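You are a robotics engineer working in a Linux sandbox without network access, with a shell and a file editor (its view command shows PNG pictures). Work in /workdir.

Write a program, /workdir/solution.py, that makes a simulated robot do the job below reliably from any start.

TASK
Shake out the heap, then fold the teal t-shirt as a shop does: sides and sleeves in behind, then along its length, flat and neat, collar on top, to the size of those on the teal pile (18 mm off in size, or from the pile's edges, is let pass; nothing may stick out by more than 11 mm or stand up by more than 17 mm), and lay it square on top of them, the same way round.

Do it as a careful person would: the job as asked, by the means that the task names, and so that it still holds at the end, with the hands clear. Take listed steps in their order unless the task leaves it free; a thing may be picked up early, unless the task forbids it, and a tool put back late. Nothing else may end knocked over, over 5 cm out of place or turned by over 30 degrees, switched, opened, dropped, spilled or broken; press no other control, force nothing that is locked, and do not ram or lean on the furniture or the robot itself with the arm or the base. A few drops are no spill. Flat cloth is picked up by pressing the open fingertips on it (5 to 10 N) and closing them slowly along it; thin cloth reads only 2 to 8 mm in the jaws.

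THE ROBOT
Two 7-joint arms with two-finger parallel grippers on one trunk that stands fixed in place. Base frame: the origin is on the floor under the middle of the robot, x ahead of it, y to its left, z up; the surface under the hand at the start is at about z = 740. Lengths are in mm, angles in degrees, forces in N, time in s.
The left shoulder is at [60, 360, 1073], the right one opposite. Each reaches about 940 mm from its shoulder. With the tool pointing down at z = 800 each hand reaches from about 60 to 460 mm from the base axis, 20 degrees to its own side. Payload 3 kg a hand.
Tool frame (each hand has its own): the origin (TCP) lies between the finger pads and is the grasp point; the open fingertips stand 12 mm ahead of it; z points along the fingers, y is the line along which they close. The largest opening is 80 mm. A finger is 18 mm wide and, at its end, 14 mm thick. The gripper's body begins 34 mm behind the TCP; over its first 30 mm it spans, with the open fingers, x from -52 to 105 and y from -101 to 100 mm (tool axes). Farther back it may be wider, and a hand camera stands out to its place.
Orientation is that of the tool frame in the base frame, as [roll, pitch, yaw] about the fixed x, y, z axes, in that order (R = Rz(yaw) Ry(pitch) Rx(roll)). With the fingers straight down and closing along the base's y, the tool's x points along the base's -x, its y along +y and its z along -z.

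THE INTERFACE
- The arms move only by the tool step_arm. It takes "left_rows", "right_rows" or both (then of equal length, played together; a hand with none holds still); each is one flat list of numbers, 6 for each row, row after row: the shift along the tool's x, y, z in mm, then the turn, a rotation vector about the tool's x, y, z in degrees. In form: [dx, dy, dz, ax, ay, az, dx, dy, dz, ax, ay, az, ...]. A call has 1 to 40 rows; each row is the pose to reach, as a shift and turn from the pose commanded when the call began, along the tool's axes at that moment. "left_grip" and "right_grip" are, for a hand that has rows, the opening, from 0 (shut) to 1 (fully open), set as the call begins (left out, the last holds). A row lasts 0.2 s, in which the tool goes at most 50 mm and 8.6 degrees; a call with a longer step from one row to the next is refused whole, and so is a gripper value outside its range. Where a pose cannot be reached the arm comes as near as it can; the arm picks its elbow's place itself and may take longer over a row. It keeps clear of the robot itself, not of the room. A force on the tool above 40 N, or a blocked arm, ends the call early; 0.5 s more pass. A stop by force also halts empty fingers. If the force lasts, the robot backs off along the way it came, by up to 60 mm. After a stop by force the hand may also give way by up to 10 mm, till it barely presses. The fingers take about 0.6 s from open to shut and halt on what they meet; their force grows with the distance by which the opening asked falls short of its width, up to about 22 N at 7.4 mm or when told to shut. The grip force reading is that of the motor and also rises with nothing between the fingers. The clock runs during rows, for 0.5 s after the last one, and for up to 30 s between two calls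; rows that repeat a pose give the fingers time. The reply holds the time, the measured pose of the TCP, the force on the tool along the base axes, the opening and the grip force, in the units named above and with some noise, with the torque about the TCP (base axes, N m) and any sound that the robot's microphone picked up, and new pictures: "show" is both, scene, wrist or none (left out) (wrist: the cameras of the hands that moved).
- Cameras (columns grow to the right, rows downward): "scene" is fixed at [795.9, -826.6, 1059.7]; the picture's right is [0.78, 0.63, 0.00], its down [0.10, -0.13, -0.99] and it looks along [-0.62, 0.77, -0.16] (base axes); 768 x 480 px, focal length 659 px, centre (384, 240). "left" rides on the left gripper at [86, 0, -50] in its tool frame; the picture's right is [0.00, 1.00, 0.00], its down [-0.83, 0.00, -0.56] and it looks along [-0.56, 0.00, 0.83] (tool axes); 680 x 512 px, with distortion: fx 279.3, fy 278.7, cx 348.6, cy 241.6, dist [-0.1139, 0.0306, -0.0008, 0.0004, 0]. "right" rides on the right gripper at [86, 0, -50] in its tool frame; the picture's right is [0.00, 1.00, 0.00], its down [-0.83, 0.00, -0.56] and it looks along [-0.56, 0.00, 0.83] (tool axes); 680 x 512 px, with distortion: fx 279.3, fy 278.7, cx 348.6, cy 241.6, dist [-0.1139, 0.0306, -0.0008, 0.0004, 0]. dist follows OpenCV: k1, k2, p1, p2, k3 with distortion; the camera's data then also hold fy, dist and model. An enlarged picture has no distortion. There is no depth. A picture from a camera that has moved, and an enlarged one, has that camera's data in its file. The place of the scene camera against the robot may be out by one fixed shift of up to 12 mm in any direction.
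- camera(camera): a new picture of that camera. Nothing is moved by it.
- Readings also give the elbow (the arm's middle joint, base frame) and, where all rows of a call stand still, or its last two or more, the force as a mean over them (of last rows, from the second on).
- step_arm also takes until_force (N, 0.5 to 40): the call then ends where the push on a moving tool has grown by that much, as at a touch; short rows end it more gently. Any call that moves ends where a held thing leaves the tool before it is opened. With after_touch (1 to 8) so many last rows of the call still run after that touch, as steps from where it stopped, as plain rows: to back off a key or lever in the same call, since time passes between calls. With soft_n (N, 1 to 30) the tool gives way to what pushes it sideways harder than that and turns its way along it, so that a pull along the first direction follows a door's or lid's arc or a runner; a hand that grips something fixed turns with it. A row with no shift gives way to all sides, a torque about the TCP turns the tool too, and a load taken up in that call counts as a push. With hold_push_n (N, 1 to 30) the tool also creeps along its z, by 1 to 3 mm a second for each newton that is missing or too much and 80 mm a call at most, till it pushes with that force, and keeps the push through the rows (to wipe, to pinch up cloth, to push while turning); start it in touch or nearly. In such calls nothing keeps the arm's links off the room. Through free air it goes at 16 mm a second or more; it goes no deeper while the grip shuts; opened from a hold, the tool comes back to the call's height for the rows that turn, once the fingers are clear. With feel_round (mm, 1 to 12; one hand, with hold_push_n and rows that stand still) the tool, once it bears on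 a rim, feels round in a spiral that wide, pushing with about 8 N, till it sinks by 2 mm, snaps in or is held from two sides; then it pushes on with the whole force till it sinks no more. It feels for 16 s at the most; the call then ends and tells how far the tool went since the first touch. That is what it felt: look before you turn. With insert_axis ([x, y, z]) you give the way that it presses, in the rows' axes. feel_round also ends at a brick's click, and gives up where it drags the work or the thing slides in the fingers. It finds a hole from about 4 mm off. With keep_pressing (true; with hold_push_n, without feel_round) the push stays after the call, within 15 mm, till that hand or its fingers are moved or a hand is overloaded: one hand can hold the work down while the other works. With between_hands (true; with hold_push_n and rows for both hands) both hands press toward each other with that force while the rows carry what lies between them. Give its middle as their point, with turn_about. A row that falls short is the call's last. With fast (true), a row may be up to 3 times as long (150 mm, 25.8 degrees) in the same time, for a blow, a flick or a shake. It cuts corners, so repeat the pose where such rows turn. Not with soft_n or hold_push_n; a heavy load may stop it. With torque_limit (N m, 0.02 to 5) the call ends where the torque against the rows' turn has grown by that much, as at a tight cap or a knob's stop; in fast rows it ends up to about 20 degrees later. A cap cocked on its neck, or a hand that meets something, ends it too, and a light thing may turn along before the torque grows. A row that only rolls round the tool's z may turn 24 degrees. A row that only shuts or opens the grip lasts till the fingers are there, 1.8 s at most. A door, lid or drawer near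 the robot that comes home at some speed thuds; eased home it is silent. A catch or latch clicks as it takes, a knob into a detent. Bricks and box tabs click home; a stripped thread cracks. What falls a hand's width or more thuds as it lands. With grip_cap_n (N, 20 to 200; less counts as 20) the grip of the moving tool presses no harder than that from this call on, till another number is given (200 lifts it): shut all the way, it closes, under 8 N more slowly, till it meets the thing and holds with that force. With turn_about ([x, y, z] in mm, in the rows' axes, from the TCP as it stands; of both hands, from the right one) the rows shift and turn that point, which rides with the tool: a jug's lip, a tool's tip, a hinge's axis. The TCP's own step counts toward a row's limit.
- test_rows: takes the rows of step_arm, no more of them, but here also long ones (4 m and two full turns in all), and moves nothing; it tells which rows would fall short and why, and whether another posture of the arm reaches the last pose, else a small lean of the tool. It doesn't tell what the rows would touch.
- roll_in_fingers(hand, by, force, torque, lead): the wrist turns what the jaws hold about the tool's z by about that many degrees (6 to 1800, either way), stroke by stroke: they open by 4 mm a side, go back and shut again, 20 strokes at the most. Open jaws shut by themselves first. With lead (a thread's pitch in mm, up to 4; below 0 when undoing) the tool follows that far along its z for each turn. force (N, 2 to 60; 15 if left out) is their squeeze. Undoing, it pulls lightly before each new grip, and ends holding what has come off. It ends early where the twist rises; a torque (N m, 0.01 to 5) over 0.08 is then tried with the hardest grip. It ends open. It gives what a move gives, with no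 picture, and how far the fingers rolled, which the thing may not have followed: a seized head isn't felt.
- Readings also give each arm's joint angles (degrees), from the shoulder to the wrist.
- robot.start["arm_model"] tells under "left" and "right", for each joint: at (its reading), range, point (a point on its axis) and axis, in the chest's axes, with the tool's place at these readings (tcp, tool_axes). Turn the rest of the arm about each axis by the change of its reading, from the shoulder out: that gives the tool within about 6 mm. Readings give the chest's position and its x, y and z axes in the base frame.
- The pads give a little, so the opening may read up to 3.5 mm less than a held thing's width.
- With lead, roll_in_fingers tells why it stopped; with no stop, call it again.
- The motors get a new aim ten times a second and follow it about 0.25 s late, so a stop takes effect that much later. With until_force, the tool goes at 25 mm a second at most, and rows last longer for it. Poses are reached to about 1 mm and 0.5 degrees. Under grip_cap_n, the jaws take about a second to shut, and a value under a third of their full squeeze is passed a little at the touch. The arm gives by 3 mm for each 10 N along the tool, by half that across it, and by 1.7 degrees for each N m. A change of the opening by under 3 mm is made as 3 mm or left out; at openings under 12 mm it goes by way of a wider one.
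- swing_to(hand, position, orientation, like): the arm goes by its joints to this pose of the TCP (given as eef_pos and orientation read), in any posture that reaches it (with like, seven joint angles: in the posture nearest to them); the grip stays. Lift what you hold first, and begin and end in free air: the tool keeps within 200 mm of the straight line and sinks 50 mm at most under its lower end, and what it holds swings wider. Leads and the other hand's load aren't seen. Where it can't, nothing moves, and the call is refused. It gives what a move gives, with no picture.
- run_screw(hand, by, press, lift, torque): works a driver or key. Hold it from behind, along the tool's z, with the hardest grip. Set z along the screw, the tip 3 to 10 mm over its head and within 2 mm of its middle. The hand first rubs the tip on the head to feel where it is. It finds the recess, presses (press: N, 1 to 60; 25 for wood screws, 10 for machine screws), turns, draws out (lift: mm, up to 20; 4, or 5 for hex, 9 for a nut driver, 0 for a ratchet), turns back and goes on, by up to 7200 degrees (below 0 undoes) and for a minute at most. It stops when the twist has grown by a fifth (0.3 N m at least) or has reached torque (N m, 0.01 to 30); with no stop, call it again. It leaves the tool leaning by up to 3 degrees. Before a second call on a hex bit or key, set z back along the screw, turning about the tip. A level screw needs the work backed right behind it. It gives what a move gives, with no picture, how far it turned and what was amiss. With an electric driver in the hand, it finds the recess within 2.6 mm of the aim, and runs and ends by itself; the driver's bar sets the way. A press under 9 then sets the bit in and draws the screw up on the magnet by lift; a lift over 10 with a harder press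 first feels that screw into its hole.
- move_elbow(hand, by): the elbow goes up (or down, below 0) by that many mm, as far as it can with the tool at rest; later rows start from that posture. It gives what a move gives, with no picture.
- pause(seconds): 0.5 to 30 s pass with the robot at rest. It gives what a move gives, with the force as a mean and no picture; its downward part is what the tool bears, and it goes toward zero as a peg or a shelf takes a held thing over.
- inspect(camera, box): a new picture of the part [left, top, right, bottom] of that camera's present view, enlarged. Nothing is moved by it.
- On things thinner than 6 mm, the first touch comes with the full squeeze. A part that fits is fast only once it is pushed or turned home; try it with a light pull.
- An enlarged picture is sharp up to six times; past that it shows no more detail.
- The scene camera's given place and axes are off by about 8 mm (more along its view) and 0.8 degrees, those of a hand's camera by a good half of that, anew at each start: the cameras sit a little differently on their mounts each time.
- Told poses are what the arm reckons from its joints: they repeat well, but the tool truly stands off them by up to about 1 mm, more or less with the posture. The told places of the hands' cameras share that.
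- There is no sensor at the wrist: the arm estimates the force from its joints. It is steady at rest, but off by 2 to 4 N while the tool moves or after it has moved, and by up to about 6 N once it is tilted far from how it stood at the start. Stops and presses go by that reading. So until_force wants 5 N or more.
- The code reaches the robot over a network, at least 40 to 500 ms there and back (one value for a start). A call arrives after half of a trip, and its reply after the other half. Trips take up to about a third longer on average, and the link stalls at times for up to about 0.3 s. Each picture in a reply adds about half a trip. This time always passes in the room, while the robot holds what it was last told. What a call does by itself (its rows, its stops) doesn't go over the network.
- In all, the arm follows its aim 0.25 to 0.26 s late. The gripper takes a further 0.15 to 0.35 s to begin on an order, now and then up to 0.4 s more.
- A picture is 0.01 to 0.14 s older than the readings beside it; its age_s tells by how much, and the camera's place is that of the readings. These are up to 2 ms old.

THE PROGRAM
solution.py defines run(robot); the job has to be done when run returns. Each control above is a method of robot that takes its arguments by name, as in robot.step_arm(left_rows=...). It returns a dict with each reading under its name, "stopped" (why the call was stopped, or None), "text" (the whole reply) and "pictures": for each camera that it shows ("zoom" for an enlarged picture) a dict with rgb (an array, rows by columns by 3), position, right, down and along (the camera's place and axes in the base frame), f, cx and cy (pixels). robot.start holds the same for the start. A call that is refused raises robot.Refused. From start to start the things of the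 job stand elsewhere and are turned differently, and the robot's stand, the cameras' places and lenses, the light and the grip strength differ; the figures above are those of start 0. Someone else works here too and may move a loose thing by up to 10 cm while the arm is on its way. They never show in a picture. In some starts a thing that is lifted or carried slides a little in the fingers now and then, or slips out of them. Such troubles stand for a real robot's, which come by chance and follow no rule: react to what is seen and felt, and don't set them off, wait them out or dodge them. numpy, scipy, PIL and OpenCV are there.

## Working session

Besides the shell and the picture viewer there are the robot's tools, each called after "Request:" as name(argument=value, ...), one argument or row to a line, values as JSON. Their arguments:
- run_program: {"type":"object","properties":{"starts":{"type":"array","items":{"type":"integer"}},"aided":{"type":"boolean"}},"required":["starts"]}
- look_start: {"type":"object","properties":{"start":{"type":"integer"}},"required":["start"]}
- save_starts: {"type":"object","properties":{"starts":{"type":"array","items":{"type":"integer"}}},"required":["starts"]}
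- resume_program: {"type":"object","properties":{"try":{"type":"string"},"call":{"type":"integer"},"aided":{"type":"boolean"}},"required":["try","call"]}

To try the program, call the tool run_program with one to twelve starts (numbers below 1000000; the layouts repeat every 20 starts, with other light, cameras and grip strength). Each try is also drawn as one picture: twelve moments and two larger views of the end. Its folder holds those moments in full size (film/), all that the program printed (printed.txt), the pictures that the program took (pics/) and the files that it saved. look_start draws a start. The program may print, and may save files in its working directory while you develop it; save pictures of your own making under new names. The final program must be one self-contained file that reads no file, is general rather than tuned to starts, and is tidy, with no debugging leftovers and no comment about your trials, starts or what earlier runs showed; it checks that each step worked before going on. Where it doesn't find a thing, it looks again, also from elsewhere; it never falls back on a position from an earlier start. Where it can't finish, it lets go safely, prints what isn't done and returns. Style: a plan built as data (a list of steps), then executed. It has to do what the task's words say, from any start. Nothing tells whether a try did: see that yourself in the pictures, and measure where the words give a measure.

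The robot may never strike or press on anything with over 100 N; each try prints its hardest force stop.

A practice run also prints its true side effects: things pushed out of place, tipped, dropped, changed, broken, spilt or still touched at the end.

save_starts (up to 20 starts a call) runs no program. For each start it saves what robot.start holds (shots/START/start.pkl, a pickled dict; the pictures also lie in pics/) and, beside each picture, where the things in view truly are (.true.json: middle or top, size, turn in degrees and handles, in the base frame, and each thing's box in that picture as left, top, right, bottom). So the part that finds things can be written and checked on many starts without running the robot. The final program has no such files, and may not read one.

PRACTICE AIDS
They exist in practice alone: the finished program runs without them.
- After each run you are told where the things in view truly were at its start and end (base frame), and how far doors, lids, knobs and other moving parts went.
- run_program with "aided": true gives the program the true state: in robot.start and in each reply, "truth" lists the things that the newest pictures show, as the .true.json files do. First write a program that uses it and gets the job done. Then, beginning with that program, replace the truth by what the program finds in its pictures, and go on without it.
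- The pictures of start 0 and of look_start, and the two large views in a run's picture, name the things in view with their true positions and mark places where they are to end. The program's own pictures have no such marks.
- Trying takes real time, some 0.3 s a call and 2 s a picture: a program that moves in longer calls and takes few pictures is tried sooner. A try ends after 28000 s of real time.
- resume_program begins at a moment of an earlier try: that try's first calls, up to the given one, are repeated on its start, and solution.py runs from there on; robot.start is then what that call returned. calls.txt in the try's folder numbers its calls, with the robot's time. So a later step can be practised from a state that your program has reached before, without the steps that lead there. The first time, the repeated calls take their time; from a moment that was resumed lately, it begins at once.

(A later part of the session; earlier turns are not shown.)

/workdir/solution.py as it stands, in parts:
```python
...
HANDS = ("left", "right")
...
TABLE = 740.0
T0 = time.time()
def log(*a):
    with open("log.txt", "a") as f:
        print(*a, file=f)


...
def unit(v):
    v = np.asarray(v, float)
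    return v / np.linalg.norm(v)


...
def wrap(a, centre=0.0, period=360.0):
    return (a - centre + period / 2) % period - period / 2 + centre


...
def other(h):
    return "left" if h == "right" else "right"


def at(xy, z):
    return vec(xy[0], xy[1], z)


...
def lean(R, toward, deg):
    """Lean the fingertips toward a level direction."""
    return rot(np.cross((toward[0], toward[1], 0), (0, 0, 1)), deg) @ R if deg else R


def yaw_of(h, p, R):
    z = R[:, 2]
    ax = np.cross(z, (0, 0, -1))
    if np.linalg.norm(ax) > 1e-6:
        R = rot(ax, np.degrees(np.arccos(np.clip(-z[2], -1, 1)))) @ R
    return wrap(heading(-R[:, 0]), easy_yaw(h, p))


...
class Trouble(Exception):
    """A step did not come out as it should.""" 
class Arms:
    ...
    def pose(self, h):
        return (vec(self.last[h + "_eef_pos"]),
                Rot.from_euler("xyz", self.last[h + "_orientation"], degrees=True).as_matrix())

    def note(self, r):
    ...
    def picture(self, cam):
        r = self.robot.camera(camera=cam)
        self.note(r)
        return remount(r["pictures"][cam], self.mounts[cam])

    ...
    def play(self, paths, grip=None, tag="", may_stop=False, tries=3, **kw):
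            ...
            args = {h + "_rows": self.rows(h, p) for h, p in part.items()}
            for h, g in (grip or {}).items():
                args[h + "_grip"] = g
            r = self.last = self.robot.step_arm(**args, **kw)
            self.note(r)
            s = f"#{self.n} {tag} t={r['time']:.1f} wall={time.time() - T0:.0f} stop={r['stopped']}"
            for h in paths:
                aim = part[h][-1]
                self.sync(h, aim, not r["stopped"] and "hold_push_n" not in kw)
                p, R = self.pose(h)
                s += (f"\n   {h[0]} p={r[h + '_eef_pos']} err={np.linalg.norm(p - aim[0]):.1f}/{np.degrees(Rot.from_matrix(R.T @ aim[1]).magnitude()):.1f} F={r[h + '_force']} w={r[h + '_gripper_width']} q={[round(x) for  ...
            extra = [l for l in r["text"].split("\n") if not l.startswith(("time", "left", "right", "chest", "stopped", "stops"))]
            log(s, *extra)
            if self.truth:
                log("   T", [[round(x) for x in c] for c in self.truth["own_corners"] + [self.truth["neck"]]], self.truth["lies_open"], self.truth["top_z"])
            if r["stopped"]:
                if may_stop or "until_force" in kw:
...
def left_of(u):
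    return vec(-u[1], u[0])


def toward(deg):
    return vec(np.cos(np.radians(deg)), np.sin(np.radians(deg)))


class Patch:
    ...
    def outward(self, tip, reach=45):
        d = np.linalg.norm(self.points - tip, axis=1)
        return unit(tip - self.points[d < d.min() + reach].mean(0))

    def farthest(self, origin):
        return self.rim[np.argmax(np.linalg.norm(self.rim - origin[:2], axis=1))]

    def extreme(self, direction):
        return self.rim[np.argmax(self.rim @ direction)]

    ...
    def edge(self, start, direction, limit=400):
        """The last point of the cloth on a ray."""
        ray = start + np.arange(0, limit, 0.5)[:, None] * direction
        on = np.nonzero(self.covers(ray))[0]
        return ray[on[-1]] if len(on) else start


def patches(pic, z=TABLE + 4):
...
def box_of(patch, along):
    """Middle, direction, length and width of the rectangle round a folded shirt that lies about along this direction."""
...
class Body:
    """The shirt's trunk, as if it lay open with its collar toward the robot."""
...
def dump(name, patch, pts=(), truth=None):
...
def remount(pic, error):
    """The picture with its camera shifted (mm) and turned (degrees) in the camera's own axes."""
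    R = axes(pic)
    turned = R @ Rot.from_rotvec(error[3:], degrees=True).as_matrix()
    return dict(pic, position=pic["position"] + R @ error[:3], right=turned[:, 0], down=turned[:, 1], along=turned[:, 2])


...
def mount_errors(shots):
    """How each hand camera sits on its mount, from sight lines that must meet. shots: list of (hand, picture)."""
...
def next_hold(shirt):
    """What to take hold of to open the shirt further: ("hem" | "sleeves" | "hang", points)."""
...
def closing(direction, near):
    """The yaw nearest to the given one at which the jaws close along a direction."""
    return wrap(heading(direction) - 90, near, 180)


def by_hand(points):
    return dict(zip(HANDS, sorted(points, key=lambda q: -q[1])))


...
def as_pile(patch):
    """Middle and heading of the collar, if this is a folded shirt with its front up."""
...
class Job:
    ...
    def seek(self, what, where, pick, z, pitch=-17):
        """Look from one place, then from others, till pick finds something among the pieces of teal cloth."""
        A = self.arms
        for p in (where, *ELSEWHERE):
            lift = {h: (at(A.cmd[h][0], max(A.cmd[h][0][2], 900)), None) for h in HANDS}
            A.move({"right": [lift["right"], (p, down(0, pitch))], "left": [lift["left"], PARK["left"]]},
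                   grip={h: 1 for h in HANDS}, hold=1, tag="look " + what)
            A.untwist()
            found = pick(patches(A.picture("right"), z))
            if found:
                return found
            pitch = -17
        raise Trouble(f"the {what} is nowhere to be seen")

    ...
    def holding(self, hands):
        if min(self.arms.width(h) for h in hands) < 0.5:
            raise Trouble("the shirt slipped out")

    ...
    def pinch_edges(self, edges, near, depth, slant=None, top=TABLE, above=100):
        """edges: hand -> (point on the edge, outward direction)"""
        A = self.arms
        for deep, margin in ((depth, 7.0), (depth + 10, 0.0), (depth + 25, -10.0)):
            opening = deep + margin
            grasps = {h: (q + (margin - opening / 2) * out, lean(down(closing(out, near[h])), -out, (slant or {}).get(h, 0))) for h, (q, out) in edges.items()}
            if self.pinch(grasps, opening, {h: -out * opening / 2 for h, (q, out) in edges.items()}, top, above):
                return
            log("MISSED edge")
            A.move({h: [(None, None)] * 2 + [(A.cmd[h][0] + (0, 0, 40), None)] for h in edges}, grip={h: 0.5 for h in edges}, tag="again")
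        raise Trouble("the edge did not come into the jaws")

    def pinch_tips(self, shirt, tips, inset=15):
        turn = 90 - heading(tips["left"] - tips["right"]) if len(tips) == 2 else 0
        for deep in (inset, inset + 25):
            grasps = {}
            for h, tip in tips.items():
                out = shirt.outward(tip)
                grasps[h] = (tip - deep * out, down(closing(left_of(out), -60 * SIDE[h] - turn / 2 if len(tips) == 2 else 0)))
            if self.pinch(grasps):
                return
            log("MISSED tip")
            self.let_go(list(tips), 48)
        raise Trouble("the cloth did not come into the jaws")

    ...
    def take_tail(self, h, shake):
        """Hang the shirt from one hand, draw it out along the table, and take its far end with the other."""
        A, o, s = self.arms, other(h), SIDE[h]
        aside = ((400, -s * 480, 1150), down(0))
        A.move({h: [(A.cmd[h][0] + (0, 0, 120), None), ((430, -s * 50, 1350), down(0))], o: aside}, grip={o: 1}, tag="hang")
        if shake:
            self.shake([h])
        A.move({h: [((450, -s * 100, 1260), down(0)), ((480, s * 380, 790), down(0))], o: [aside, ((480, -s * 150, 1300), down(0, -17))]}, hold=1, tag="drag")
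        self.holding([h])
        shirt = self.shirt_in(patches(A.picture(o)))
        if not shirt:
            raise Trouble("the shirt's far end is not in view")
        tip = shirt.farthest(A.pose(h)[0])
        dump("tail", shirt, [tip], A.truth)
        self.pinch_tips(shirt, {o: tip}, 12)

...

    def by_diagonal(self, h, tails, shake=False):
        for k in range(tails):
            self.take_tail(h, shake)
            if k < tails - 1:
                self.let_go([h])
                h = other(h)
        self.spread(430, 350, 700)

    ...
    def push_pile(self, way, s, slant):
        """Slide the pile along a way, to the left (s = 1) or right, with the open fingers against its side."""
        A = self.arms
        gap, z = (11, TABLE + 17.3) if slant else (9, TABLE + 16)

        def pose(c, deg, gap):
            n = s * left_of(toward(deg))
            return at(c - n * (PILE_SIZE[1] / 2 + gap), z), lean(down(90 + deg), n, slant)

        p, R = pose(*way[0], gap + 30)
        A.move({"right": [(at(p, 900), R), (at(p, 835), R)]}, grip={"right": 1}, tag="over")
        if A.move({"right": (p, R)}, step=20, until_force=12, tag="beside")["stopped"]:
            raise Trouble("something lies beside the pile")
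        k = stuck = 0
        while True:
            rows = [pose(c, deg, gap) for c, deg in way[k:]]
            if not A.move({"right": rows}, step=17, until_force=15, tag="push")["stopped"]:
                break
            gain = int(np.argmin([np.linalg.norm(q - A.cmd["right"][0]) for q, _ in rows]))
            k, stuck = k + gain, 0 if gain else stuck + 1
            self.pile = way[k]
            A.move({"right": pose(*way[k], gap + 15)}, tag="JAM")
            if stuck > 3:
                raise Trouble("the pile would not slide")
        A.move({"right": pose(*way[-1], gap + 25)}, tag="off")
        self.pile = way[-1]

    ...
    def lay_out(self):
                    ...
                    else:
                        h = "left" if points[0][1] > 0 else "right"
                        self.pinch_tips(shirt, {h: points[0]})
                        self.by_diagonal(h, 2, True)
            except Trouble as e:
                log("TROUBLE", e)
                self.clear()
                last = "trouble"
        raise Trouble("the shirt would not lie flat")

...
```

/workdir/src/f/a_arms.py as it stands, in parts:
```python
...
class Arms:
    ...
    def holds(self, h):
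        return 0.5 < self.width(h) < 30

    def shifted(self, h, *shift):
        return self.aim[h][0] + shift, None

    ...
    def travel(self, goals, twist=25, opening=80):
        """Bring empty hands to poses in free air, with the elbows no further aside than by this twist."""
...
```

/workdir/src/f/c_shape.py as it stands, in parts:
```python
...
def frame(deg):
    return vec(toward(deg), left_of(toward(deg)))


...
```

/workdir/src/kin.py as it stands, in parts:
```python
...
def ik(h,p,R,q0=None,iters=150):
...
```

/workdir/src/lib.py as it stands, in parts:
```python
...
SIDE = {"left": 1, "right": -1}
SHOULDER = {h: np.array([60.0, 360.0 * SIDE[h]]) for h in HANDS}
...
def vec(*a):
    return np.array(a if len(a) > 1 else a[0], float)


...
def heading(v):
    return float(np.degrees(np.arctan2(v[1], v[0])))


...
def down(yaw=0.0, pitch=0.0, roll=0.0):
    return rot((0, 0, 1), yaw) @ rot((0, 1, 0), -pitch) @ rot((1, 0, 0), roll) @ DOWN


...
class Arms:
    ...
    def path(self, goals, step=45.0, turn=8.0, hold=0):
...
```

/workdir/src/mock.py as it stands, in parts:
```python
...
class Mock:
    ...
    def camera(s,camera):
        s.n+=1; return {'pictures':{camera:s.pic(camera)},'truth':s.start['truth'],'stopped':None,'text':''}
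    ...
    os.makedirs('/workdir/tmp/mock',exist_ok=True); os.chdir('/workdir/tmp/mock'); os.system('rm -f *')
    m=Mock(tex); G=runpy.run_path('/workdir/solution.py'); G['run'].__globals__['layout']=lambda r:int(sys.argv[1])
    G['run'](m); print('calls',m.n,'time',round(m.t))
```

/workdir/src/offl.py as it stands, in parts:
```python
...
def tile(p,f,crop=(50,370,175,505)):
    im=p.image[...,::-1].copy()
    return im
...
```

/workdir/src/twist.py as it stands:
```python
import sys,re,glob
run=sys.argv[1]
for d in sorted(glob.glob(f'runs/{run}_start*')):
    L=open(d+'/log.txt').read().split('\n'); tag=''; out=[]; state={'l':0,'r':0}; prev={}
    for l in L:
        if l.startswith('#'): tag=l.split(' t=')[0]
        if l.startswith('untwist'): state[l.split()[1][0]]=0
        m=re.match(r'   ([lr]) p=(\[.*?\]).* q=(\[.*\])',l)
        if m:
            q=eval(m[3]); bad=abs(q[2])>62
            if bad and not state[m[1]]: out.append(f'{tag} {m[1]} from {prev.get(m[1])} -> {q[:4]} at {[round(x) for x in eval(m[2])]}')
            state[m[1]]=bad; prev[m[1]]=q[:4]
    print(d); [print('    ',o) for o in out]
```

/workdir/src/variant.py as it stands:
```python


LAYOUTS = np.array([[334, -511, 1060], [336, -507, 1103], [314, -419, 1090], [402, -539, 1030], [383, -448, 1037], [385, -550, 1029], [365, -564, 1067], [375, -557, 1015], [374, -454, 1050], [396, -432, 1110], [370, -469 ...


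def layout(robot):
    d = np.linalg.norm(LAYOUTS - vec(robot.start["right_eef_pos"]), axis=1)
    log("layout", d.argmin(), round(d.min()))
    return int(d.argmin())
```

```bash
cd /workdir; python3 src/twist.py 015 | cut -c1-150; grep -h untwist runs/015_*/log.txt | head -30; python3 - <<'E'
import sys; sys.path.insert(0,'/workdir/src')
import kin, numpy as np
exec(open('/workdir/src/lib.py').read())
def q(h,p,yaw=0,pitch=0):
    s=-SIDE[h]*heading(vec(p)[:2]-SHOULDER[h]); a,e,_=kin.ik(h,vec(p),down(yaw,pitch),[s,10,0,110,0,70,s+SIDE[h]*yaw]); print(h,p,a.round(),round(e))
q('left',(580,480,1050),-30); q('right',(470,25,1330),0,-17); q('right',(440,25,1180),0,-17); q('right',(540,-245,1100),0,-25); q('right',(450,-75,870)); q('right',(450,-75,1000)); q('right',(520,-75,1000)); q('left',(450,125,870)); q('left',(520,125,1000));q('left',(560,200,1000)); q('left',(480,220,900)); q('left',(580,330,1050)); q('right',(480,-300,1150),0,-17)
E
```

```text
runs/015_start10
     #112 pre l from [-44, -31, 27, 145] -> [-68, -17, 109, 152] at [401, 124, 851]
     #124 fold l from [-1, 67, 34, 69] -> [-80, -17, 142, 160] at [290, 108, 784]
runs/015_start11
     #70 fold l from [-2, 64, 33, 74] -> [-79, -17, 145, 159] at [268, 86, 783]
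runs/015_start12
     #83 release l from [2, 16, 35, 160] -> [-15, -13, 73, 164] at [286, 98, 854]
runs/015_start13
     #17 hang r from [-22, -27, 30, 126] -> [-8, 12, 67, 69] at [429, 50, 1351]
runs/015_start14
     #17 hang r from [-23, -27, 31, 126] -> [-8, 12, 66, 69] at [430, 50, 1350]
     #28 hover r from [-43, -6, 62, 85] -> [-61, -52, 118, 141] at [366, -62, 764]
     #35 lay r from [-37, -45, 43, 136] -> [-130, -57, 137, 98] at [698, -233, 762]
     #113 fold l from [-6, 68, 38, 72] -> [-86, -17, 147, 159] at [294, 103, 782]
runs/015_start15
     #17 hang r from [-23, -28, 31, 126] -> [-9, 12, 68, 69] at [429, 51, 1350]
     #85 fold l from [-2, 67, 35, 70] -> [-76, -20, 142, 156] at [281, 70, 781]
runs/015_start16
     #17 hang r from [-22, -27, 30, 126] -> [-8, 12, 66, 69] at [430, 50, 1349]
     #83 fold l from [-1, 66, 34, 71] -> [-80, -18, 144, 158] at [281, 90, 782]
runs/015_start17
     #17 hang r from [-28, -29, 34, 126] -> [-11, 16, 74, 68] at [431, 51, 1350]
     #25 drag r from [-49, -40, 24, 141] -> [-50, -8, 67, 86] at [478, -149, 1299]
     #140 pre l from [-51, -33, 33, 144] -> [-62, -25, 104, 150] at [399, 125, 850]
     #151 hover l from [-85, -57, 57, 141] -> [164, -99, -90, 62] at [769, 88, 782]
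     #178 lay r from [25, 7, -21, 114] -> [-78, 17, 65, 161] at [405, -328, 820]
     #180 release r from [-77, 16, 62, 163] -> [83, 16, -90, 151] at [376, -330, 880]
runs/015_start18
     #17 hang r from [-31, -30, 37, 126] -> [-12, 16, 76, 69] at [432, 50, 1350]
     #25 drag r from [-49, -40, 24, 141] -> [-53, -8, 70, 85] at [480, -151, 1300]
     #34 lay r from [-36, -44, 41, 136] -> [-132, -56, 138, 99] at [700, -248, 763]
     #113 release l from [5, 17, 32, 159] -> [-12, -10, 68, 164] at [286, 96, 851]
     #132 release r from [9, 8, -21, 162] -> [92, 14, -97, 152] at [359, -328, 880]
runs/015_start19
     #86 look shirt r from [-8, -3, 62, 162] -> [-20, 8, 66, 96] at [438, 21, 1180]
runs/015_start8
     #113 fold l from [-6, 66, 37, 75] -> [-76, -20, 139, 157] at [289, 90, 781]
runs/015_start9
     #121 release l from [8, 14, 27, 162] -> [-6, -13, 63, 167] at [281, 114, 852]
untwist right [33.3, 20.8, 7.8, 49.5, 9.9, 122.5, 45.3]
untwist left [19.7, -32.7, -31.2, 144.6, -18.0, 65.2, -29.8]
untwist left [-45.7, -31.9, 28.2, 145.0, 16.1, 64.5, -58.2]
untwist right [34.3, 20.1, 6.1, 50.7, 10.4, 121.7, 44.6]
untwist right [25.1, 1.7, -13.3, 109.7, 5.2, 93.3, 11.0]
untwist left [-18.0, -27.9, 3.0, 145.2, 1.7, 62.5, -45.8]
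untwist left [-16.9, -27.3, 1.9, 144.7, 1.0, 62.9, -45.7]
untwist right [34.1, 20.8, 7.1, 49.8, 9.6, 122.2, 45.3]
untwist right [34.2, 20.2, 6.3, 50.3, 10.5, 122.1, 44.7]
untwist left [-13.7, -27.6, -0.8, 145.1, -0.6, 62.5, -44.1]
untwist right [34.1, 21.1, 6.4, 49.1, 10.4, 122.9, 45.0]
untwist right [31.7, 20.4, 10.0, 50.3, 9.3, 121.9, 45.4]
untwist left [19.7, -32.8, -31.2, 144.7, -18.0, 65.3, -29.8]
untwist left [-14.3, -27.8, -0.5, 145.4, -0.3, 62.3, -45.0]
untwist left [19.7, -32.4, -31.1, 144.7, -18.0, 65.1, -29.7]
untwist left [19.3, -32.6, -30.9, 144.7, -17.8, 65.1, -29.9]
untwist right [33.8, 20.8, 7.1, 49.8, 10.2, 122.2, 45.2]
untwist left [-16.4, -27.5, 1.6, 145.0, 0.7, 62.6, -45.4]
untwist right [33.7, 20.3, 7.0, 50.3, 10.3, 121.7, 45.1]
untwist left [19.5, -32.4, -31.1, 144.7, -17.9, 65.0, -29.6]
untwist left [19.8, -32.3, -31.2, 144.5, -17.9, 65.2, -29.6]
untwist right [33.5, 20.1, 7.6, 50.8, 9.6, 121.8, 45.0]
untwist left [-45.7, -31.7, 28.3, 144.8, 15.9, 64.3, -57.9]
untwist left [-16.2, -27.5, 1.2, 145.2, 0.9, 62.2, -46.0]
untwist left [-13.8, -27.6, -0.6, 145.0, -0.5, 62.5, -44.2]
untwist right [33.4, 20.5, 7.2, 50.2, 10.4, 122.0, 45.1]
untwist left [19.5, -32.8, -31.2, 144.9, -18.1, 64.9, -29.4]
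untwist left [-18.3, -27.8, 3.1, 145.3, 1.8, 62.4, -46.4]
untwist right [24.6, 3.9, 16.9, 96.3, 10.1, 92.8, 40.9]
untwist right [33.3, 20.5, 8.1, 50.2, 9.3, 122.1, 45.2]
left (580, 480, 1050) [-13.  -1.  -0. 123.   0.  58. -43.] 0
right (470, 25, 1330) [ 39.  21.  -1.  50.  13. 123.  44.] 0
right (440, 25, 1180) [42.  4. -1. 95. 11. 93. 40.] 0
right (540, -245, 1100) [ 12.   5.  -0. 105.   5.  94.  11.] 0
right (450, -75, 870) [ 36.  10.   0. 141.  -0.  29.  36.] 0
right (450, -75, 1000) [ 36.  -6.   0. 137.  -0.  49.  36.] 0
right (520, -75, 1000) [ 32.   4.   0. 125.  -0.  51.  32.] 0
left (450, 125, 870) [ 31.   6.  -0. 146.   0.  28.  31.] 0
left (520, 125, 1000) [ 27.  -0.  -0. 130.   0.  50.  27.] 0
left (560, 200, 1000) [ 18.   1.  -0. 128.   0.  51.  18.] 0
left (480, 220, 900) [ 18.  -0.  -0. 148.   0.  32.  18.] 0
left (580, 330, 1050) [  3.  -3.  -0. 126.   0.  58.   3.] 0
right (480, -300, 1150) [  7. -13.  -0. 119.   2.  91.   7.] 0
```

```bash
cd /workdir/src/f && cat > d_job.py <<'E'


# ------------------------------------------------------------------------------------------------ the job

MID = 25.0                                        # y of the line on which the shirt is laid out
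PILE_TOP, PILE_LENGTH, PILE_WIDTH = 781.0, 244.0, 215.0
FOLD_LINE = ((0, 480), (90, 103))                 # from the hem, from the middle line; the hem's end widens in the air
ACROSS = {h: -90 * SIDE[h] for h in HANDS}        # yaws with the jaws closing along x
ALONG = {h: 0 for h in HANDS}                     # yaws with the jaws closing along y
PARK = {h: ((630, 480 * SIDE[h], 1030), down(-30 * SIDE[h])) for h in HANDS}
ELSEWHERE = ((500, -450, 1250), (470, -100, 1330), (450, -700, 1200))
SURVEY = ((470, 330, 1300, 0, -17, 0), (520, 480, 1080, -55, 0, 0), (480, 330, 1120, 0, 20, 0),
          (560, 220, 1080, 45, -5, 0), (500, 330, 1100, 0, -5, 25))


def half_width(station):
    return np.interp(station, *FOLD_LINE)


def course(pile, goal):
    """Places of the pile on a smooth way to a goal, along which it only ever slides sideways."""
    aside = (goal.middle - pile.middle) @ left_of(pile.up)
    if abs(aside) < 150:
        goal = pile._replace(middle=pile.middle + aside * left_of(pile.up))
    s, far = np.sign(aside), np.linalg.norm(goal.middle - pile.middle)
    way = CubicHermiteSpline([0, 1], [pile.middle, goal.middle], [1.1 * s * far * left_of(b.up) for b in (pile, goal)])
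    return [pile._replace(middle=way(k), up=-s * left_of(unit(way(k, 1))))
            for k in np.linspace(0, 1, int(far / 15) + 2)]


def sharpest(way):
    return max(np.linalg.norm(b.up - a.up) / np.linalg.norm(b.middle - a.middle) for a, b in zip(way, way[1:]))


def close_to(a, b, mm, deg):
    return np.linalg.norm(a.middle - b.middle) < mm and abs(wrap(heading(a.up) - heading(b.up))) < deg


def require(good, complaint):
    if not good:
        raise Trouble(complaint)


class Job:
    def __init__(self, robot):
        self.robot, self.arms = robot, Arms(robot)
        self.mounts = {h: np.zeros(6) for h in HANDS}
        self.shirt = self.body = None             # the shirt as last seen, and its measures as it lay open
        self.box = None                           # the rectangle round the shirt, once its sides are in
        self.pile = self.home = None              # where the pile stands, and where it belongs while it is away
        self.pile_height = PILE_TOP - 6           # the height at which the pile's outline shows
        self.arms.note(robot.start)  # dev

    # -------------------------------------------------------------------------------------------- looking

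    def see(self, h, z):
        reply = self.robot.camera(camera=h)
        self.arms.note(reply)  # dev
        return patches(remount(reply["pictures"][h], self.mounts[h]), z)

    def seek(self, what, pick, z, where, pitch=-17):
        """Look from one place, then from others, till pick finds something among the pieces of teal cloth."""
        for view in [(where, down(0, pitch))] + [(p, down(0, -17)) for p in ELSEWHERE]:
            self.arms.travel({"right": view, "left": PARK["left"]})
            found = pick(self.see("right", z))
            if found:
                return found
        raise Trouble(f"the {what} is nowhere to be seen")

    def shirt_among(self, found):
        return next((p for p in found if np.linalg.norm(p.middle - self.pile.middle) > 130), None)

    def pile_among(self, found):
        return min(found, key=lambda p: np.linalg.norm(p.middle - self.pile.middle), default=None)

    def look(self, z=TABLE + 4, where=(470, MID, 1330)):
        self.shirt = self.seek("shirt", self.shirt_among, z, where)
        dump(sys._getframe(1).f_code.co_name.replace("_", ""), self.shirt, truth=self.arms.truth)  # dev
        return self.shirt

    def over_pile(self, pick):
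        return self.seek("pile", pick, self.pile_height, at(self.pile.middle + (50, 0), 1100), -25)

    def measure_pile(self):
        self.pile = self.over_pile(lambda found: found and as_pile(self.pile_among(found)))
        log("PILE", self.pile.middle.round(1), round(heading(self.pile.up), 1), self.arms.boxes)  # dev

    def check_top(self, slack):
        """The shirt must lie front up on the pile, the same way round, with its edges near the pile's."""
        top = self.over_pile(self.pile_among)
        box, spans = as_pile(top), (top.rim - self.pile.middle) @ frame(heading(self.pile.up)).T
        over = np.r_[spans.max(0), -spans.min(0)] - np.tile((PILE_LENGTH / 2, PILE_WIDTH / 2), 2)
        dump("laid" if slack else "smooth", top, truth=self.arms.truth)  # dev
        log("OUTLINE", "laid" if slack else "smooth", over.round(1).tolist(), self.arms.boxes)  # dev
        require(box and close_to(box, self.pile, 25, 10), "the shirt does not lie square on the pile")
        require(-17 - slack < over.min() and over.max() < 12 + slack and np.abs(over[:2] + over[2:]).max() < 18 + slack,
                f"the shirt's edges lie {over.round().tolist()} mm outside the pile's")

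    # -------------------------------------------------------------------------------------------- handling

    def holding(self, hands):
        require(all(map(self.arms.holds, hands)), "the shirt slipped out")

    def pinch(self, grasps, opening=48.0, follow=None, top=TABLE, above=100):
        """Press the open fingertips on the cloth and shut them. grasps: hand -> (place, orientation).

        follow gives each hand a shift for the time in which it shuts. Tells whether all hands have cloth."""
        A = self.arms
        A.move({h: [(at(q, top + above), R), (at(q, top + 24), R)] for h, (q, R) in grasps.items()}, opening=opening)
        A.move({h: (at(q, top + 17), R) for h, (q, R) in grasps.items()}, hold=3, hold_push_n=6)
        bare = [h for h in grasps if A.pose(h)[0][2] < TABLE + 13.3]
        if bare:
            A.move({h: (at(A.aim[h][0], TABLE + 14.3), None) for h in bare})
        ends = {h: A.aim[h][0] + at(follow[h] if follow else (0, 0), 0) for h in grasps}
        reply = A.move({h: (q, None) for h, q in ends.items()}, step=4, opening=0, **({} if bare else {"hold_push_n": 6}))
        if reply["stopped"] or max(map(A.width, grasps)) > 22:
            A.move({h: (at(q, max(A.aim[h][0][2], TABLE + 14.5)), None) for h, q in ends.items()}, hold=3, opening=0)
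        return all(map(A.holds, grasps))

    def pinch_edges(self, edges, yaws, depth, slant=0, **heights):
        """Sweep edges into the jaws with the outer fingers. edges: hand -> (point on the edge, outward direction)."""
        for deep, margin in ((depth, 7.0), (depth + 10, 0.0), (depth + 25, -10.0)):
            opening = deep + margin
            grasps = {h: (q + (margin - opening / 2) * out, lean(closing(out, yaws[h]), -out, slant))
                      for h, (q, out) in edges.items()}
            if self.pinch(grasps, opening, {h: -out * opening / 2 for h, (_, out) in edges.items()}, **heights):
                return
            log("MISSED edge")  # dev
            self.let_go(edges, 40, 40)
        raise Trouble("the edge did not come into the jaws")

    def pinch_tips(self, shirt, tips, inset=15):
        """Take hold just inside points of the shirt's outline. tips: hand -> point."""
        yaws = ALONG
        if len(tips) == 2:
            yaws = {h: -60 * SIDE[h] - (90 - heading(tips["left"] - tips["right"])) / 2 for h in HANDS}
        outs = {h: shirt.outward(tip) for h, tip in tips.items()}
        for deep in (inset, inset + 25):
            if self.pinch({h: (tips[h] - deep * out, closing(left_of(out), yaws[h])) for h, out in outs.items()}):
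                return
            log("MISSED tip")  # dev
            self.let_go(tips, 48)
        raise Trouble("the cloth did not come into the jaws")

    def let_go(self, hands, opening=80, rise=70):
        self.arms.move({h: [(None, None)] * 6 + [self.arms.shifted(h, 0, 0, rise)] for h in hands}, opening=opening)

    def set_down(self, h):
        """Carry the shirt by one hand to the middle of the table and leave it there."""
        A = self.arms
        A.travel({other(h): PARK[other(h)]})
        A.move({h: [(at(A.aim[h][0], 1150), None), ((430, 50, 1350), down()), ((480, 230, 800), down())]})
        self.let_go([h])

    def clear(self):
        """Lay down what the hands still hold, and draw them back."""
        A = self.arms
        A.aim = {h: A.pose(h) for h in HANDS}
        carrying = [h for h in HANDS if A.holds(h) and A.aim[h][0][2] > 860][:1]
        moves = [partial(self.let_go, [h for h in HANDS if h not in carrying], rise=40)]
        moves += [partial(self.set_down, h) for h in carrying]
        moves += [partial(A.travel, {h: PARK[h]}) for h in HANDS]
        for move in moves:
            try:
                move()
            except (Trouble, self.robot.Refused) as trouble:
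                print("while drawing back:", trouble)
                log("CLEAR", trouble)  # dev

    def shake(self, hands):
        A = self.arms
        swings = ((0, 0), (50, 30), (-50, -10), (-50, -10), (50, 30), (50, 30), (-50, -10), (-50, -10), (40, 20), (0, 0))
        A.play({h: [(A.aim[h][0] + (dx, 0, dz), A.aim[h][1]) for dx, dz in swings] for h in hands}, fast=True)
        self.holding(hands)

    def take_tail(self, h, shake=False):
        """Hang the shirt from one hand, draw it out along the table, and take its far end with the other."""
        A, o, s = self.arms, other(h), SIDE[h]
        aside = ((400, -s * 480, 1150), down())
        A.move({o: aside, h: [A.shifted(h, 0, 0, 120), ((430, -s * 50, 1350), down())]}, free=o)
        if shake:
            self.shake([h])
        A.move({h: [((450, -s * 100, 1260), down()), ((480, s * 380, 790), down())],
                o: [aside, ((480, -s * 150, 1300), down(0, -17))]}, hold=1)
        self.holding([h])
        shirt = self.shirt_among(self.see(o, TABLE + 4))
        require(shirt, "the shirt's far end is not in view")
        dump("tail", shirt, [shirt.farthest(A.pose(h)[0])], A.truth)  # dev
        self.pinch_tips(shirt, {o: shirt.farthest(A.pose(h)[0])}, 12)

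    def spread(self, span, hang, end, over_edge=False):
        """Lift the shirt with both hands, stretch it, shake it, and draw it out on the table up to x = end.

        span is a safe distance for the hands, hang how far the shirt reaches below them. With over_edge, its
        free end starts out below the table's near edge, which sweeps it flat."""
        A = self.arms
        turn = 90 - heading(A.aim["left"][0] - A.aim["right"][0])
        yaws = {h: np.clip(yaw_of(h, *A.aim[h]) + turn, *sorted((50 * SIDE[h], -150 * SIDE[h]))) for h in HANDS}
        z = TABLE + hang + 60

        def both(apart, *way):
            return {h: [((x, MID + SIDE[h] * apart / 2, height), down(yaws[h])) for x, height in way] for h in HANDS}

        A.move({h: [A.shifted(h, 0, 0, 60)] + way for h, way in both(span, (430, z)).items()})
        A.move(both(span + 140, (430, z)), step=5, until_force=5)
        span = A.pose("left")[0][1] - A.pose("right")[0][1] - 14
        A.move(both(span, (430, z)))
        self.shake(HANDS)
        if over_edge:
            way = [(215, z)] * 3 + [(225, z - 110), (330, z - 150), (end - 50, TABLE + 71), (end, TABLE + 44)]
        else:
            start = max(end - hang - 60, 265)
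            way = [(start, z)] * 2 + [(start, z - 35), (end - 50, TABLE + 60), (end, TABLE + 22)]
        A.move(both(span, *way), step=40)
        self.let_go(HANDS, 48)

    def spread_by_corners(self, h, shake=False):
        """With the shirt in one hand, work to two far corners of it and spread it by those."""
        self.take_tail(h, shake)
        self.let_go([h])
        self.take_tail(other(h), shake)
        self.spread(430, 350, 700)

    def spread_by_hem(self, shirt, corners):
        across = unit(corners["left"] - corners["right"])
        up = left_of(across) * np.sign(left_of(across) @ (shirt.middle - corners["left"]))
        edges = {}
        for h, corner in corners.items():
            out = SIDE[h] * across
            edges[h] = (shirt.edge(shirt.edge(corner - 40 * out + 20 * up, out) - 12 * out, -up), -up)
        self.pinch_edges(edges, {h: ACROSS[h] + heading(across) - 90 for h in HANDS}, 17)
        self.spread(260, 490, 745, over_edge=True)

    def fold_over(self, lines, inward, yaws, rest, short, ducking=None):
        """Carry what the hands hold over a fold line, on which lines gives a point for each hand.

        The arc ends short of a half turn, at the height rest. A ducking hand leans away from the other arm."""
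        A, ways = self.arms, {}
        for h, line in lines.items():
            p = A.aim[h][0]
            radius = (line - p[:2]) @ inward + 1
            ways[h] = []
            for angle in np.linspace(0, 180 - short, 13)[1:]:
                duck = (h == ducking) * np.interp(angle, (0, 30, 95, 150), (0, 1, 1, 0))
                c, s = toward(angle)
                place = at(p[:2] + inward * radius * (1 - c), p[2] + 0.85 * radius * s + (rest - p[2]) * angle / 180)
                ways[h].append((place, lean(lean(closing(inward, yaws[h]), -inward, 25 * duck), (1, 0), 6 * duck)))
        A.move(ways, step=30)
        self.holding(HANDS)
        self.let_go(HANDS, 50)

    def slide_pile(self, way, slant):
        """Push the pile along a way with the open right fingers against its side, then measure where it stands."""
        A = self.arms
        s = np.sign((way[-1].middle - way[0].middle) @ left_of(way[0].up))
        reach, z = (11, TABLE + 17.3) if slant else (9, TABLE + 16)

        def beside(pile, gap=0):
            inward = s * left_of(pile.up)
            place = pile.middle - (PILE_WIDTH / 2 + reach + gap) * inward
            return at(place, z), lean(down(90 + heading(pile.up)), inward, slant)

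        p, R = beside(way[0], 30)
        A.move({"right": [(at(p, 900), R), (at(p, 835), R)]}, opening=80)
        require(not A.move({"right": (p, R)}, step=20, until_force=12)["stopped"], "something lies beside the pile")
        stuck = 0
        while A.move({"right": [beside(pile) for pile in way]}, step=17, until_force=15)["stopped"]:
            gain = int(np.argmin([np.linalg.norm(beside(pile)[0] - A.aim["right"][0]) for pile in way]))
            way, stuck = way[gain:], 0 if gain else stuck + 1
            self.pile = way[0]
            A.move({"right": beside(self.pile, 15)})
            require(stuck < 4, "the pile would not slide")
        self.pile = way[-1]
        A.move({"right": beside(self.pile, 25)})
        self.measure_pile()

    def make_room(self):
        """Get the shirt off the pile, if it touches it, and the pile out of the way."""
        self.pile_height = PILE_TOP - 6
        for _ in range(3):
            found = self.seek("pile", list, TABLE + 20, ELSEWHERE[1])
            cloth = self.pile_among(found)
            dump("room", cloth, truth=self.arms.truth)  # dev
            if len(found) > 1:
                return self.return_pile()
            tip = cloth.farthest(self.pile.middle)
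            h = "left" if tip[1] > 100 else "right"
            if np.linalg.norm(tip - self.pile.middle) > 240:
                self.pinch_tips(cloth, {h: tip})
            else:
                require(self.pinch({h: (self.pile.middle, down())}, top=PILE_TOP + 20), "the shirt would not come off")
            self.set_down(h)
        raise Trouble("the shirt would not come clear of the pile")

    # -------------------------------------------------------------------------------------------- steps

    def calibrate(self):
        shots = [(h, self.robot.start["pictures"][h]) for h in HANDS]
        for x, y, z, yaw, pitch, roll in SURVEY:
            views = {h: ((x, s * y, z), down(s * yaw, pitch, s * roll)) for h, s in SIDE.items()}
            shots += [(h, picture) for h, picture in self.arms.move(views, hold=1, show="wrist")["pictures"].items()]
        self.mounts = mount_errors(shots)

    def find_pile(self):
        self.pile = self.seek("pile", lambda found: next(filter(None, map(as_pile, found)), None),
                              self.pile_height, (500, -500, 1250), -20)
        self.measure_pile()

    def shake_out(self):
        A = self.arms
        heap = self.look(TABLE + 50, (480, -300, 1150))
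        A.move({"right": [(at(heap.middle, 950), down()), (at(heap.middle, TABLE + 70), down())]})
        A.move({"right": (None, None)}, opening=0)
        A.move({"right": ((480, -250, 1180), down())})
        self.shake(["right"])
        self.spread_by_corners("right")

    def lay_out(self):
        """Take the shirt by ever better holds till it lies open, face down, its collar toward the robot."""
        if self.home:
            self.make_room()
        hold = None
        for attempt in range(12):
            shirt = self.look()
            body = self.body = Body(shirt)
            log("STATE", hold or "diagonal", "area", shirt.area, body.info, body.open, "print", shirt.shows_print)  # dev
            if body.open and shirt.shows_print:
                hold, points = "cuff", [body.cuffs["right"]]
            elif body.open and body.sleeves_out and body.length > 462 - 2 * attempt:
                return
            elif body.open and body.length > 470:
                hold, points = "hem", body.corners.values()
            elif body.square and hold == "hem":
                hold, points = "sleeves", body.cuffs.values()
            elif hold == "failed" and attempt % 2:
                hold, points = "tip", [shirt.extreme(vec(-1, 0))]
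            else:
                hold, points = next_hold(shirt)
            log("   next", hold, np.round(list(points)).tolist())  # dev
            try:
                self.open_by(hold, list(points))
            except Trouble as trouble:
                print(f"opening the shirt by its {hold}: {trouble}")
                log("TROUBLE", trouble)  # dev
                self.clear()
                hold = "failed"
        raise Trouble("the shirt would not lie flat")

    def open_by(self, hold, points):
        if hold == "hem":
            self.spread_by_hem(self.shirt, by_hand(points))
        elif hold == "sleeves":
            self.pinch_tips(self.shirt, by_hand(points))
            self.spread(380, 410, 725)
        elif hold == "cuff":                      # the hands change sleeves, which turns the shirt over
            self.pinch_tips(self.shirt, {"left": points[0]})
            self.take_tail("left")
            self.spread(430, 350, 700)
        else:
            h = "left" if points[0][1] > 0 else "right"
            self.pinch_tips(self.shirt, {h: points[0]})
            self.spread_by_corners(h, shake=True)

    def fold_side(self, side, second=False):
        """The hand of that side takes the hem's corner, the other one the cuff."""
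        A, shirt, body, near = self.arms, self.shirt, self.body, other(side)
        up, out = body.up, body.out[side]
        along = np.arange(40, body.length - 70, 20.0)

        def excess(cloth, way):
            return vec([(cloth.edge(body.hem + s * up, way) - body.hem) @ way for s in along]) - half_width(along)

        first = np.polyfit(along, excess(shirt, -out), 1) if second else (0, 0)
        lines = {h: body.hem + s * up + (half_width(s) - np.clip(np.polyval(first, s), -9, 9)) * out
                 for h, s in ((side, 15), (near, body.length - 110))}
        corner = shirt.edge(shirt.edge(body.hem + 100 * up + 140 * out, -up) + 14 * up, out)
        cuff = shirt.edge(shirt.extreme(out + 0.2 * up) - 4 * up - 50 * out, out)
        A.move({side: (at(corner, 900), down()), near: ((460, MID + SIDE[near] * 100, 870), down())})
        self.pinch_edges({side: (corner, out), near: (cuff, out)}, ALONG, 15, above=55)
        self.fold_over(lines, -out, ALONG, TABLE + 24, 17, ducking=near)
        A.move({near: [((490, SIDE[near] * 220, 890), down()), ((620, SIDE[near] * 330, 1030), None)]})
        off = excess(self.look(TABLE + 7), out)
        log("FOLD", side, off.round().tolist(), round(((self.shirt.rim - body.hem) @ out).max()))  # dev
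        require(np.abs(off).max() < 17 and ((self.shirt.rim - body.hem) @ out).max() < 122, "the fold is off its line")

    def fold_length(self):
        strip = self.shirt
        middle, up, length, width = box_of(strip, self.body.up)
        log("STRIP", middle.round(), round(heading(up), 1), round(length), round(width))  # dev
        log("   widths", [round((strip.edge(middle + k * up, left_of(up)) - strip.edge(middle + k * up, -left_of(up))) @ left_of(up)) for k in range(-210, 211, 35)])  # dev
        require(455 < length < 505 and 183 < width < 222, f"the strip measures {length:.0f} x {width:.0f} mm")
        line = middle + (6 + np.clip((484 - length) / 2, 0, 4)) * up
        edges = {h: (strip.edge(middle - s * 78 * left_of(up), -up), -up) for h, s in SIDE.items()}
        self.pinch_edges(edges, ACROSS, V["hem_depth"])
        self.fold_over({h: line for h in HANDS}, up, ACROSS, TABLE + 34, 3)
        box = self.box = box_of(self.look(TABLE + 14, (line[0] - 80, line[1], 1180)), up)
        log("PACKET", box.middle.round(), round(heading(box.up), 1), round(box.length), round(box.width), round(self.shirt.area / box.length / box.width, 2))  # dev
        require(230 < box.length < 270 and 185 < box.width < 225 and not self.shirt.shows_print,
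                f"the packet measures {box.length:.0f} x {box.width:.0f} mm")

    def fetch_pile(self):
        """Slide the pile to where both hands reach over it."""
        if self.home:
            self.return_pile()
        self.measure_pile()
        self.home = self.pile
        y = min(-245, self.shirt.rim[:, 1].min() - 135)
        goals = [self.pile._replace(middle=vec(x, y), up=toward(deg)) for x in (490, 502) for deg in (-6, -3)]
        way = min((course(self.pile, goal) for goal in goals), key=sharpest)
        log("COURSE", way[-1].middle, round(heading(way[-1].up)), round(1 / sharpest(way)))  # dev
        self.slide_pile(way, 0)
        require(close_to(self.pile, way[-1], 35, 15), "the pile did not come near")

    def lay_on_pile(self):
        """Lift the packet by its fold and turn it over onto the pile, open end first."""
        A, pile, (middle, open_end, _, _) = self.arms, self.pile, self.box
        apart, deep, hang = 79, 26, 231
        edges = {h: (self.shirt.edge(middle - s * apart * left_of(open_end), -open_end), -open_end)
                 for h, s in SIDE.items()}
        self.pinch_edges(edges, ACROSS, deep, slant=6, top=TABLE + 8)

        def upright(h):
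            p, R = A.aim[h][0], closing(open_end, ACROSS[h])
            arc = [(p + hang * at(0.9 * (1 - c) * open_end, s), R) for c, s in map(toward, range(15, 91, 15))]
            return arc + [(at(p[:2] + 0.6 * hang * open_end, PILE_TOP + hang + 45), R)]

        def over(h, ahead, height, slant=0):
            place = pile.middle + (deep / 2 - PILE_LENGTH / 2 + 4 + ahead) * pile.up + SIDE[h] * apart * left_of(pile.up)
            return at(place, PILE_TOP + height), lean(closing(pile.up, ACROSS[h]), pile.up, slant)

        A.move({h: upright(h) for h in HANDS}, step=30)
        A.move({h: over(h, hang + 30, hang + 45, 10) for h in HANDS}, step=30, turn=6, hold=3)
        self.holding(HANDS)
        way = ((hang + 28, hang + 5, 10), (hang - 5, hang - 45, 5), (100, 85), (30, 40), (0, 28))
        A.move({h: [over(h, *w) for w in way] for h in HANDS}, step=V["lay_step"], hold=1)
        self.let_go(HANDS, 64)
        self.pile_height = PILE_TOP + 14
        A.move({h: A.shifted(h, 90, 60 * s, 40) for h, s in SIDE.items()})
        self.check_top(slack=8)

    def pat_flat(self):
        pile, rows = self.pile, []
        R = closing(left_of(pile.up), 0)
        for k, s in enumerate((-100, -70, -40, -10, 20, 50)):
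            for t in (29, -29) if k % 2 else (-58, 58):
                q = pile.middle + s * pile.up + t * left_of(pile.up)
                rows += [(at(q, PILE_TOP + 61), R)] * 2 + [(at(q, PILE_TOP + 26), R)] * 3 + [(at(q, PILE_TOP + 61), R)] * 2
        self.arms.move({"right": (rows[0][0] + (0, 0, 30), R)}, opening=44)
        self.arms.move({"right": rows}, step=30)
        # dev{
        if V["tuck"]:
            A = self.arms
            dump("pre", self.over_pile(self.pile_among), truth=A.truth)
            def tuck(h):
                n = SIDE[h] * left_of(pile.up)
                R = lean(closing(pile.up, ACROSS[h]), -n, 20)
                return [(at(pile.middle + 82 * pile.up + t * n, z), R) for t, z in
                        ((150, 900), (150, 779), (150, 779), (126, 779), (121, 790), (V["tuck"], 797), (V["tuck"], 797), (V["tuck"], 797), (140, 800), (150, 900))]
            A.move({h: tuck(h) for h in HANDS}, step=20, opening=30)
        # dev}
        self.check_top(slack=0)

    def return_pile(self):
        """Slide the pile back to where it stood; the fingers lean in under the shirt's overhang."""
        for _ in range(3):
            self.measure_pile()
            if abs((self.home.middle - self.pile.middle) @ left_of(self.pile.up)) > 15:
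                self.slide_pile(course(self.pile, self.home), 30)
            log("HOME", self.home.middle.round(), round(heading(self.home.up), 1))  # dev
            if close_to(self.pile, self.home, 35, 20):
                self.home = None
                return
        raise Trouble("the pile is not back in its place")

    def finish(self):
        dump("done", self.over_pile(self.pile_among), truth=self.arms.truth)  # dev
        log("OUTLINE done", [], self.arms.boxes)  # dev
        self.arms.travel(PARK)


# ------------------------------------------------------------------------------------------------ the plan

Step = namedtuple("Step", "name act redo_from", defaults=[None])
LAY_OUT = "lay the shirt out face down"
PLAN = [
    Step("calibrate the hand cameras", Job.calibrate),
    Step("find the pile", Job.find_pile),
    Step("shake out the heap", Job.shake_out, LAY_OUT),
    Step(LAY_OUT, Job.lay_out),
    Step("fold one side in", partial(Job.fold_side, side="left"), LAY_OUT),
    Step("fold the other side in", partial(Job.fold_side, side="right", second=True), LAY_OUT),
    Step("fold the shirt along its length", Job.fold_length, LAY_OUT),
    Step("slide the pile near", Job.fetch_pile),
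    Step("lay the shirt on the pile", Job.lay_on_pile, LAY_OUT),
    Step("pat it flat", Job.pat_flat, LAY_OUT),
    Step("slide the pile back", Job.return_pile),
    Step("draw the hands clear", Job.finish),
]
SETBACKS = 6


def run(robot):
    """Work through the plan. A step that fails is done again, from the step it names if it names one."""
    # dev{
    global FOLD_LINE, SETBACKS
    k = layout(robot)
    V.update(half=((90, 103), (85, 105), (93, 101))[k % 3], hem_depth=(24, 33)[k // 3 % 2], lay_step=(25, 48)[k % 2], tuck=(0, 108, 113)[k // 2 % 3])
    FOLD_LINE = ((0, 480), V["half"])
    SETBACKS = 1
    log(V)
    # dev}
    job, names = Job(robot), [step.name for step in PLAN]
    k = setbacks = 0
    while k < len(PLAN) and setbacks <= SETBACKS:
        step = PLAN[k]
        try:
            step.act(job)
            k += 1
        except (Trouble, robot.Refused) as trouble:
            print(f"{step.name}: {trouble}")
            log("FAILED", step.name, trouble)  # dev
            job.clear()
            setbacks += 1
            setbacks += time.time() - T0 > 2800  # dev
            if setbacks <= SETBACKS:
                k = names.index(step.redo_from or step.name)
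    if job.home:
        try:
            job.return_pile()
            names.remove("slide the pile back")
        except (Trouble, robot.Refused) as trouble:
            print(f"slide the pile back: {trouble}")
        job.clear()
    print("not done: " + "; ".join(names[k:]) if k < len(PLAN) else "the shirt lies folded on the pile")
E
cd /workdir; cat > build.py <<'E'
"""build.py dev|final -> solution.py"""
import sys,glob,re
src=''.join(open(f).read() for f in sorted(glob.glob('/workdir/src/f/*.py')))
if sys.argv[1]=='dev':
    src+=open('/workdir/src/variant.py').read()
else:
    src=re.sub(r'(?ms)^ *# dev\{\n.*?^ *# dev\}\n','',src)
    src=re.sub(r'(?m)^.*# dev\n','',src)
open('/workdir/'+(sys.argv[2] if len(sys.argv)>2 else 'solution.py'),'w').write(src)
E
```

```text
(no output)
```

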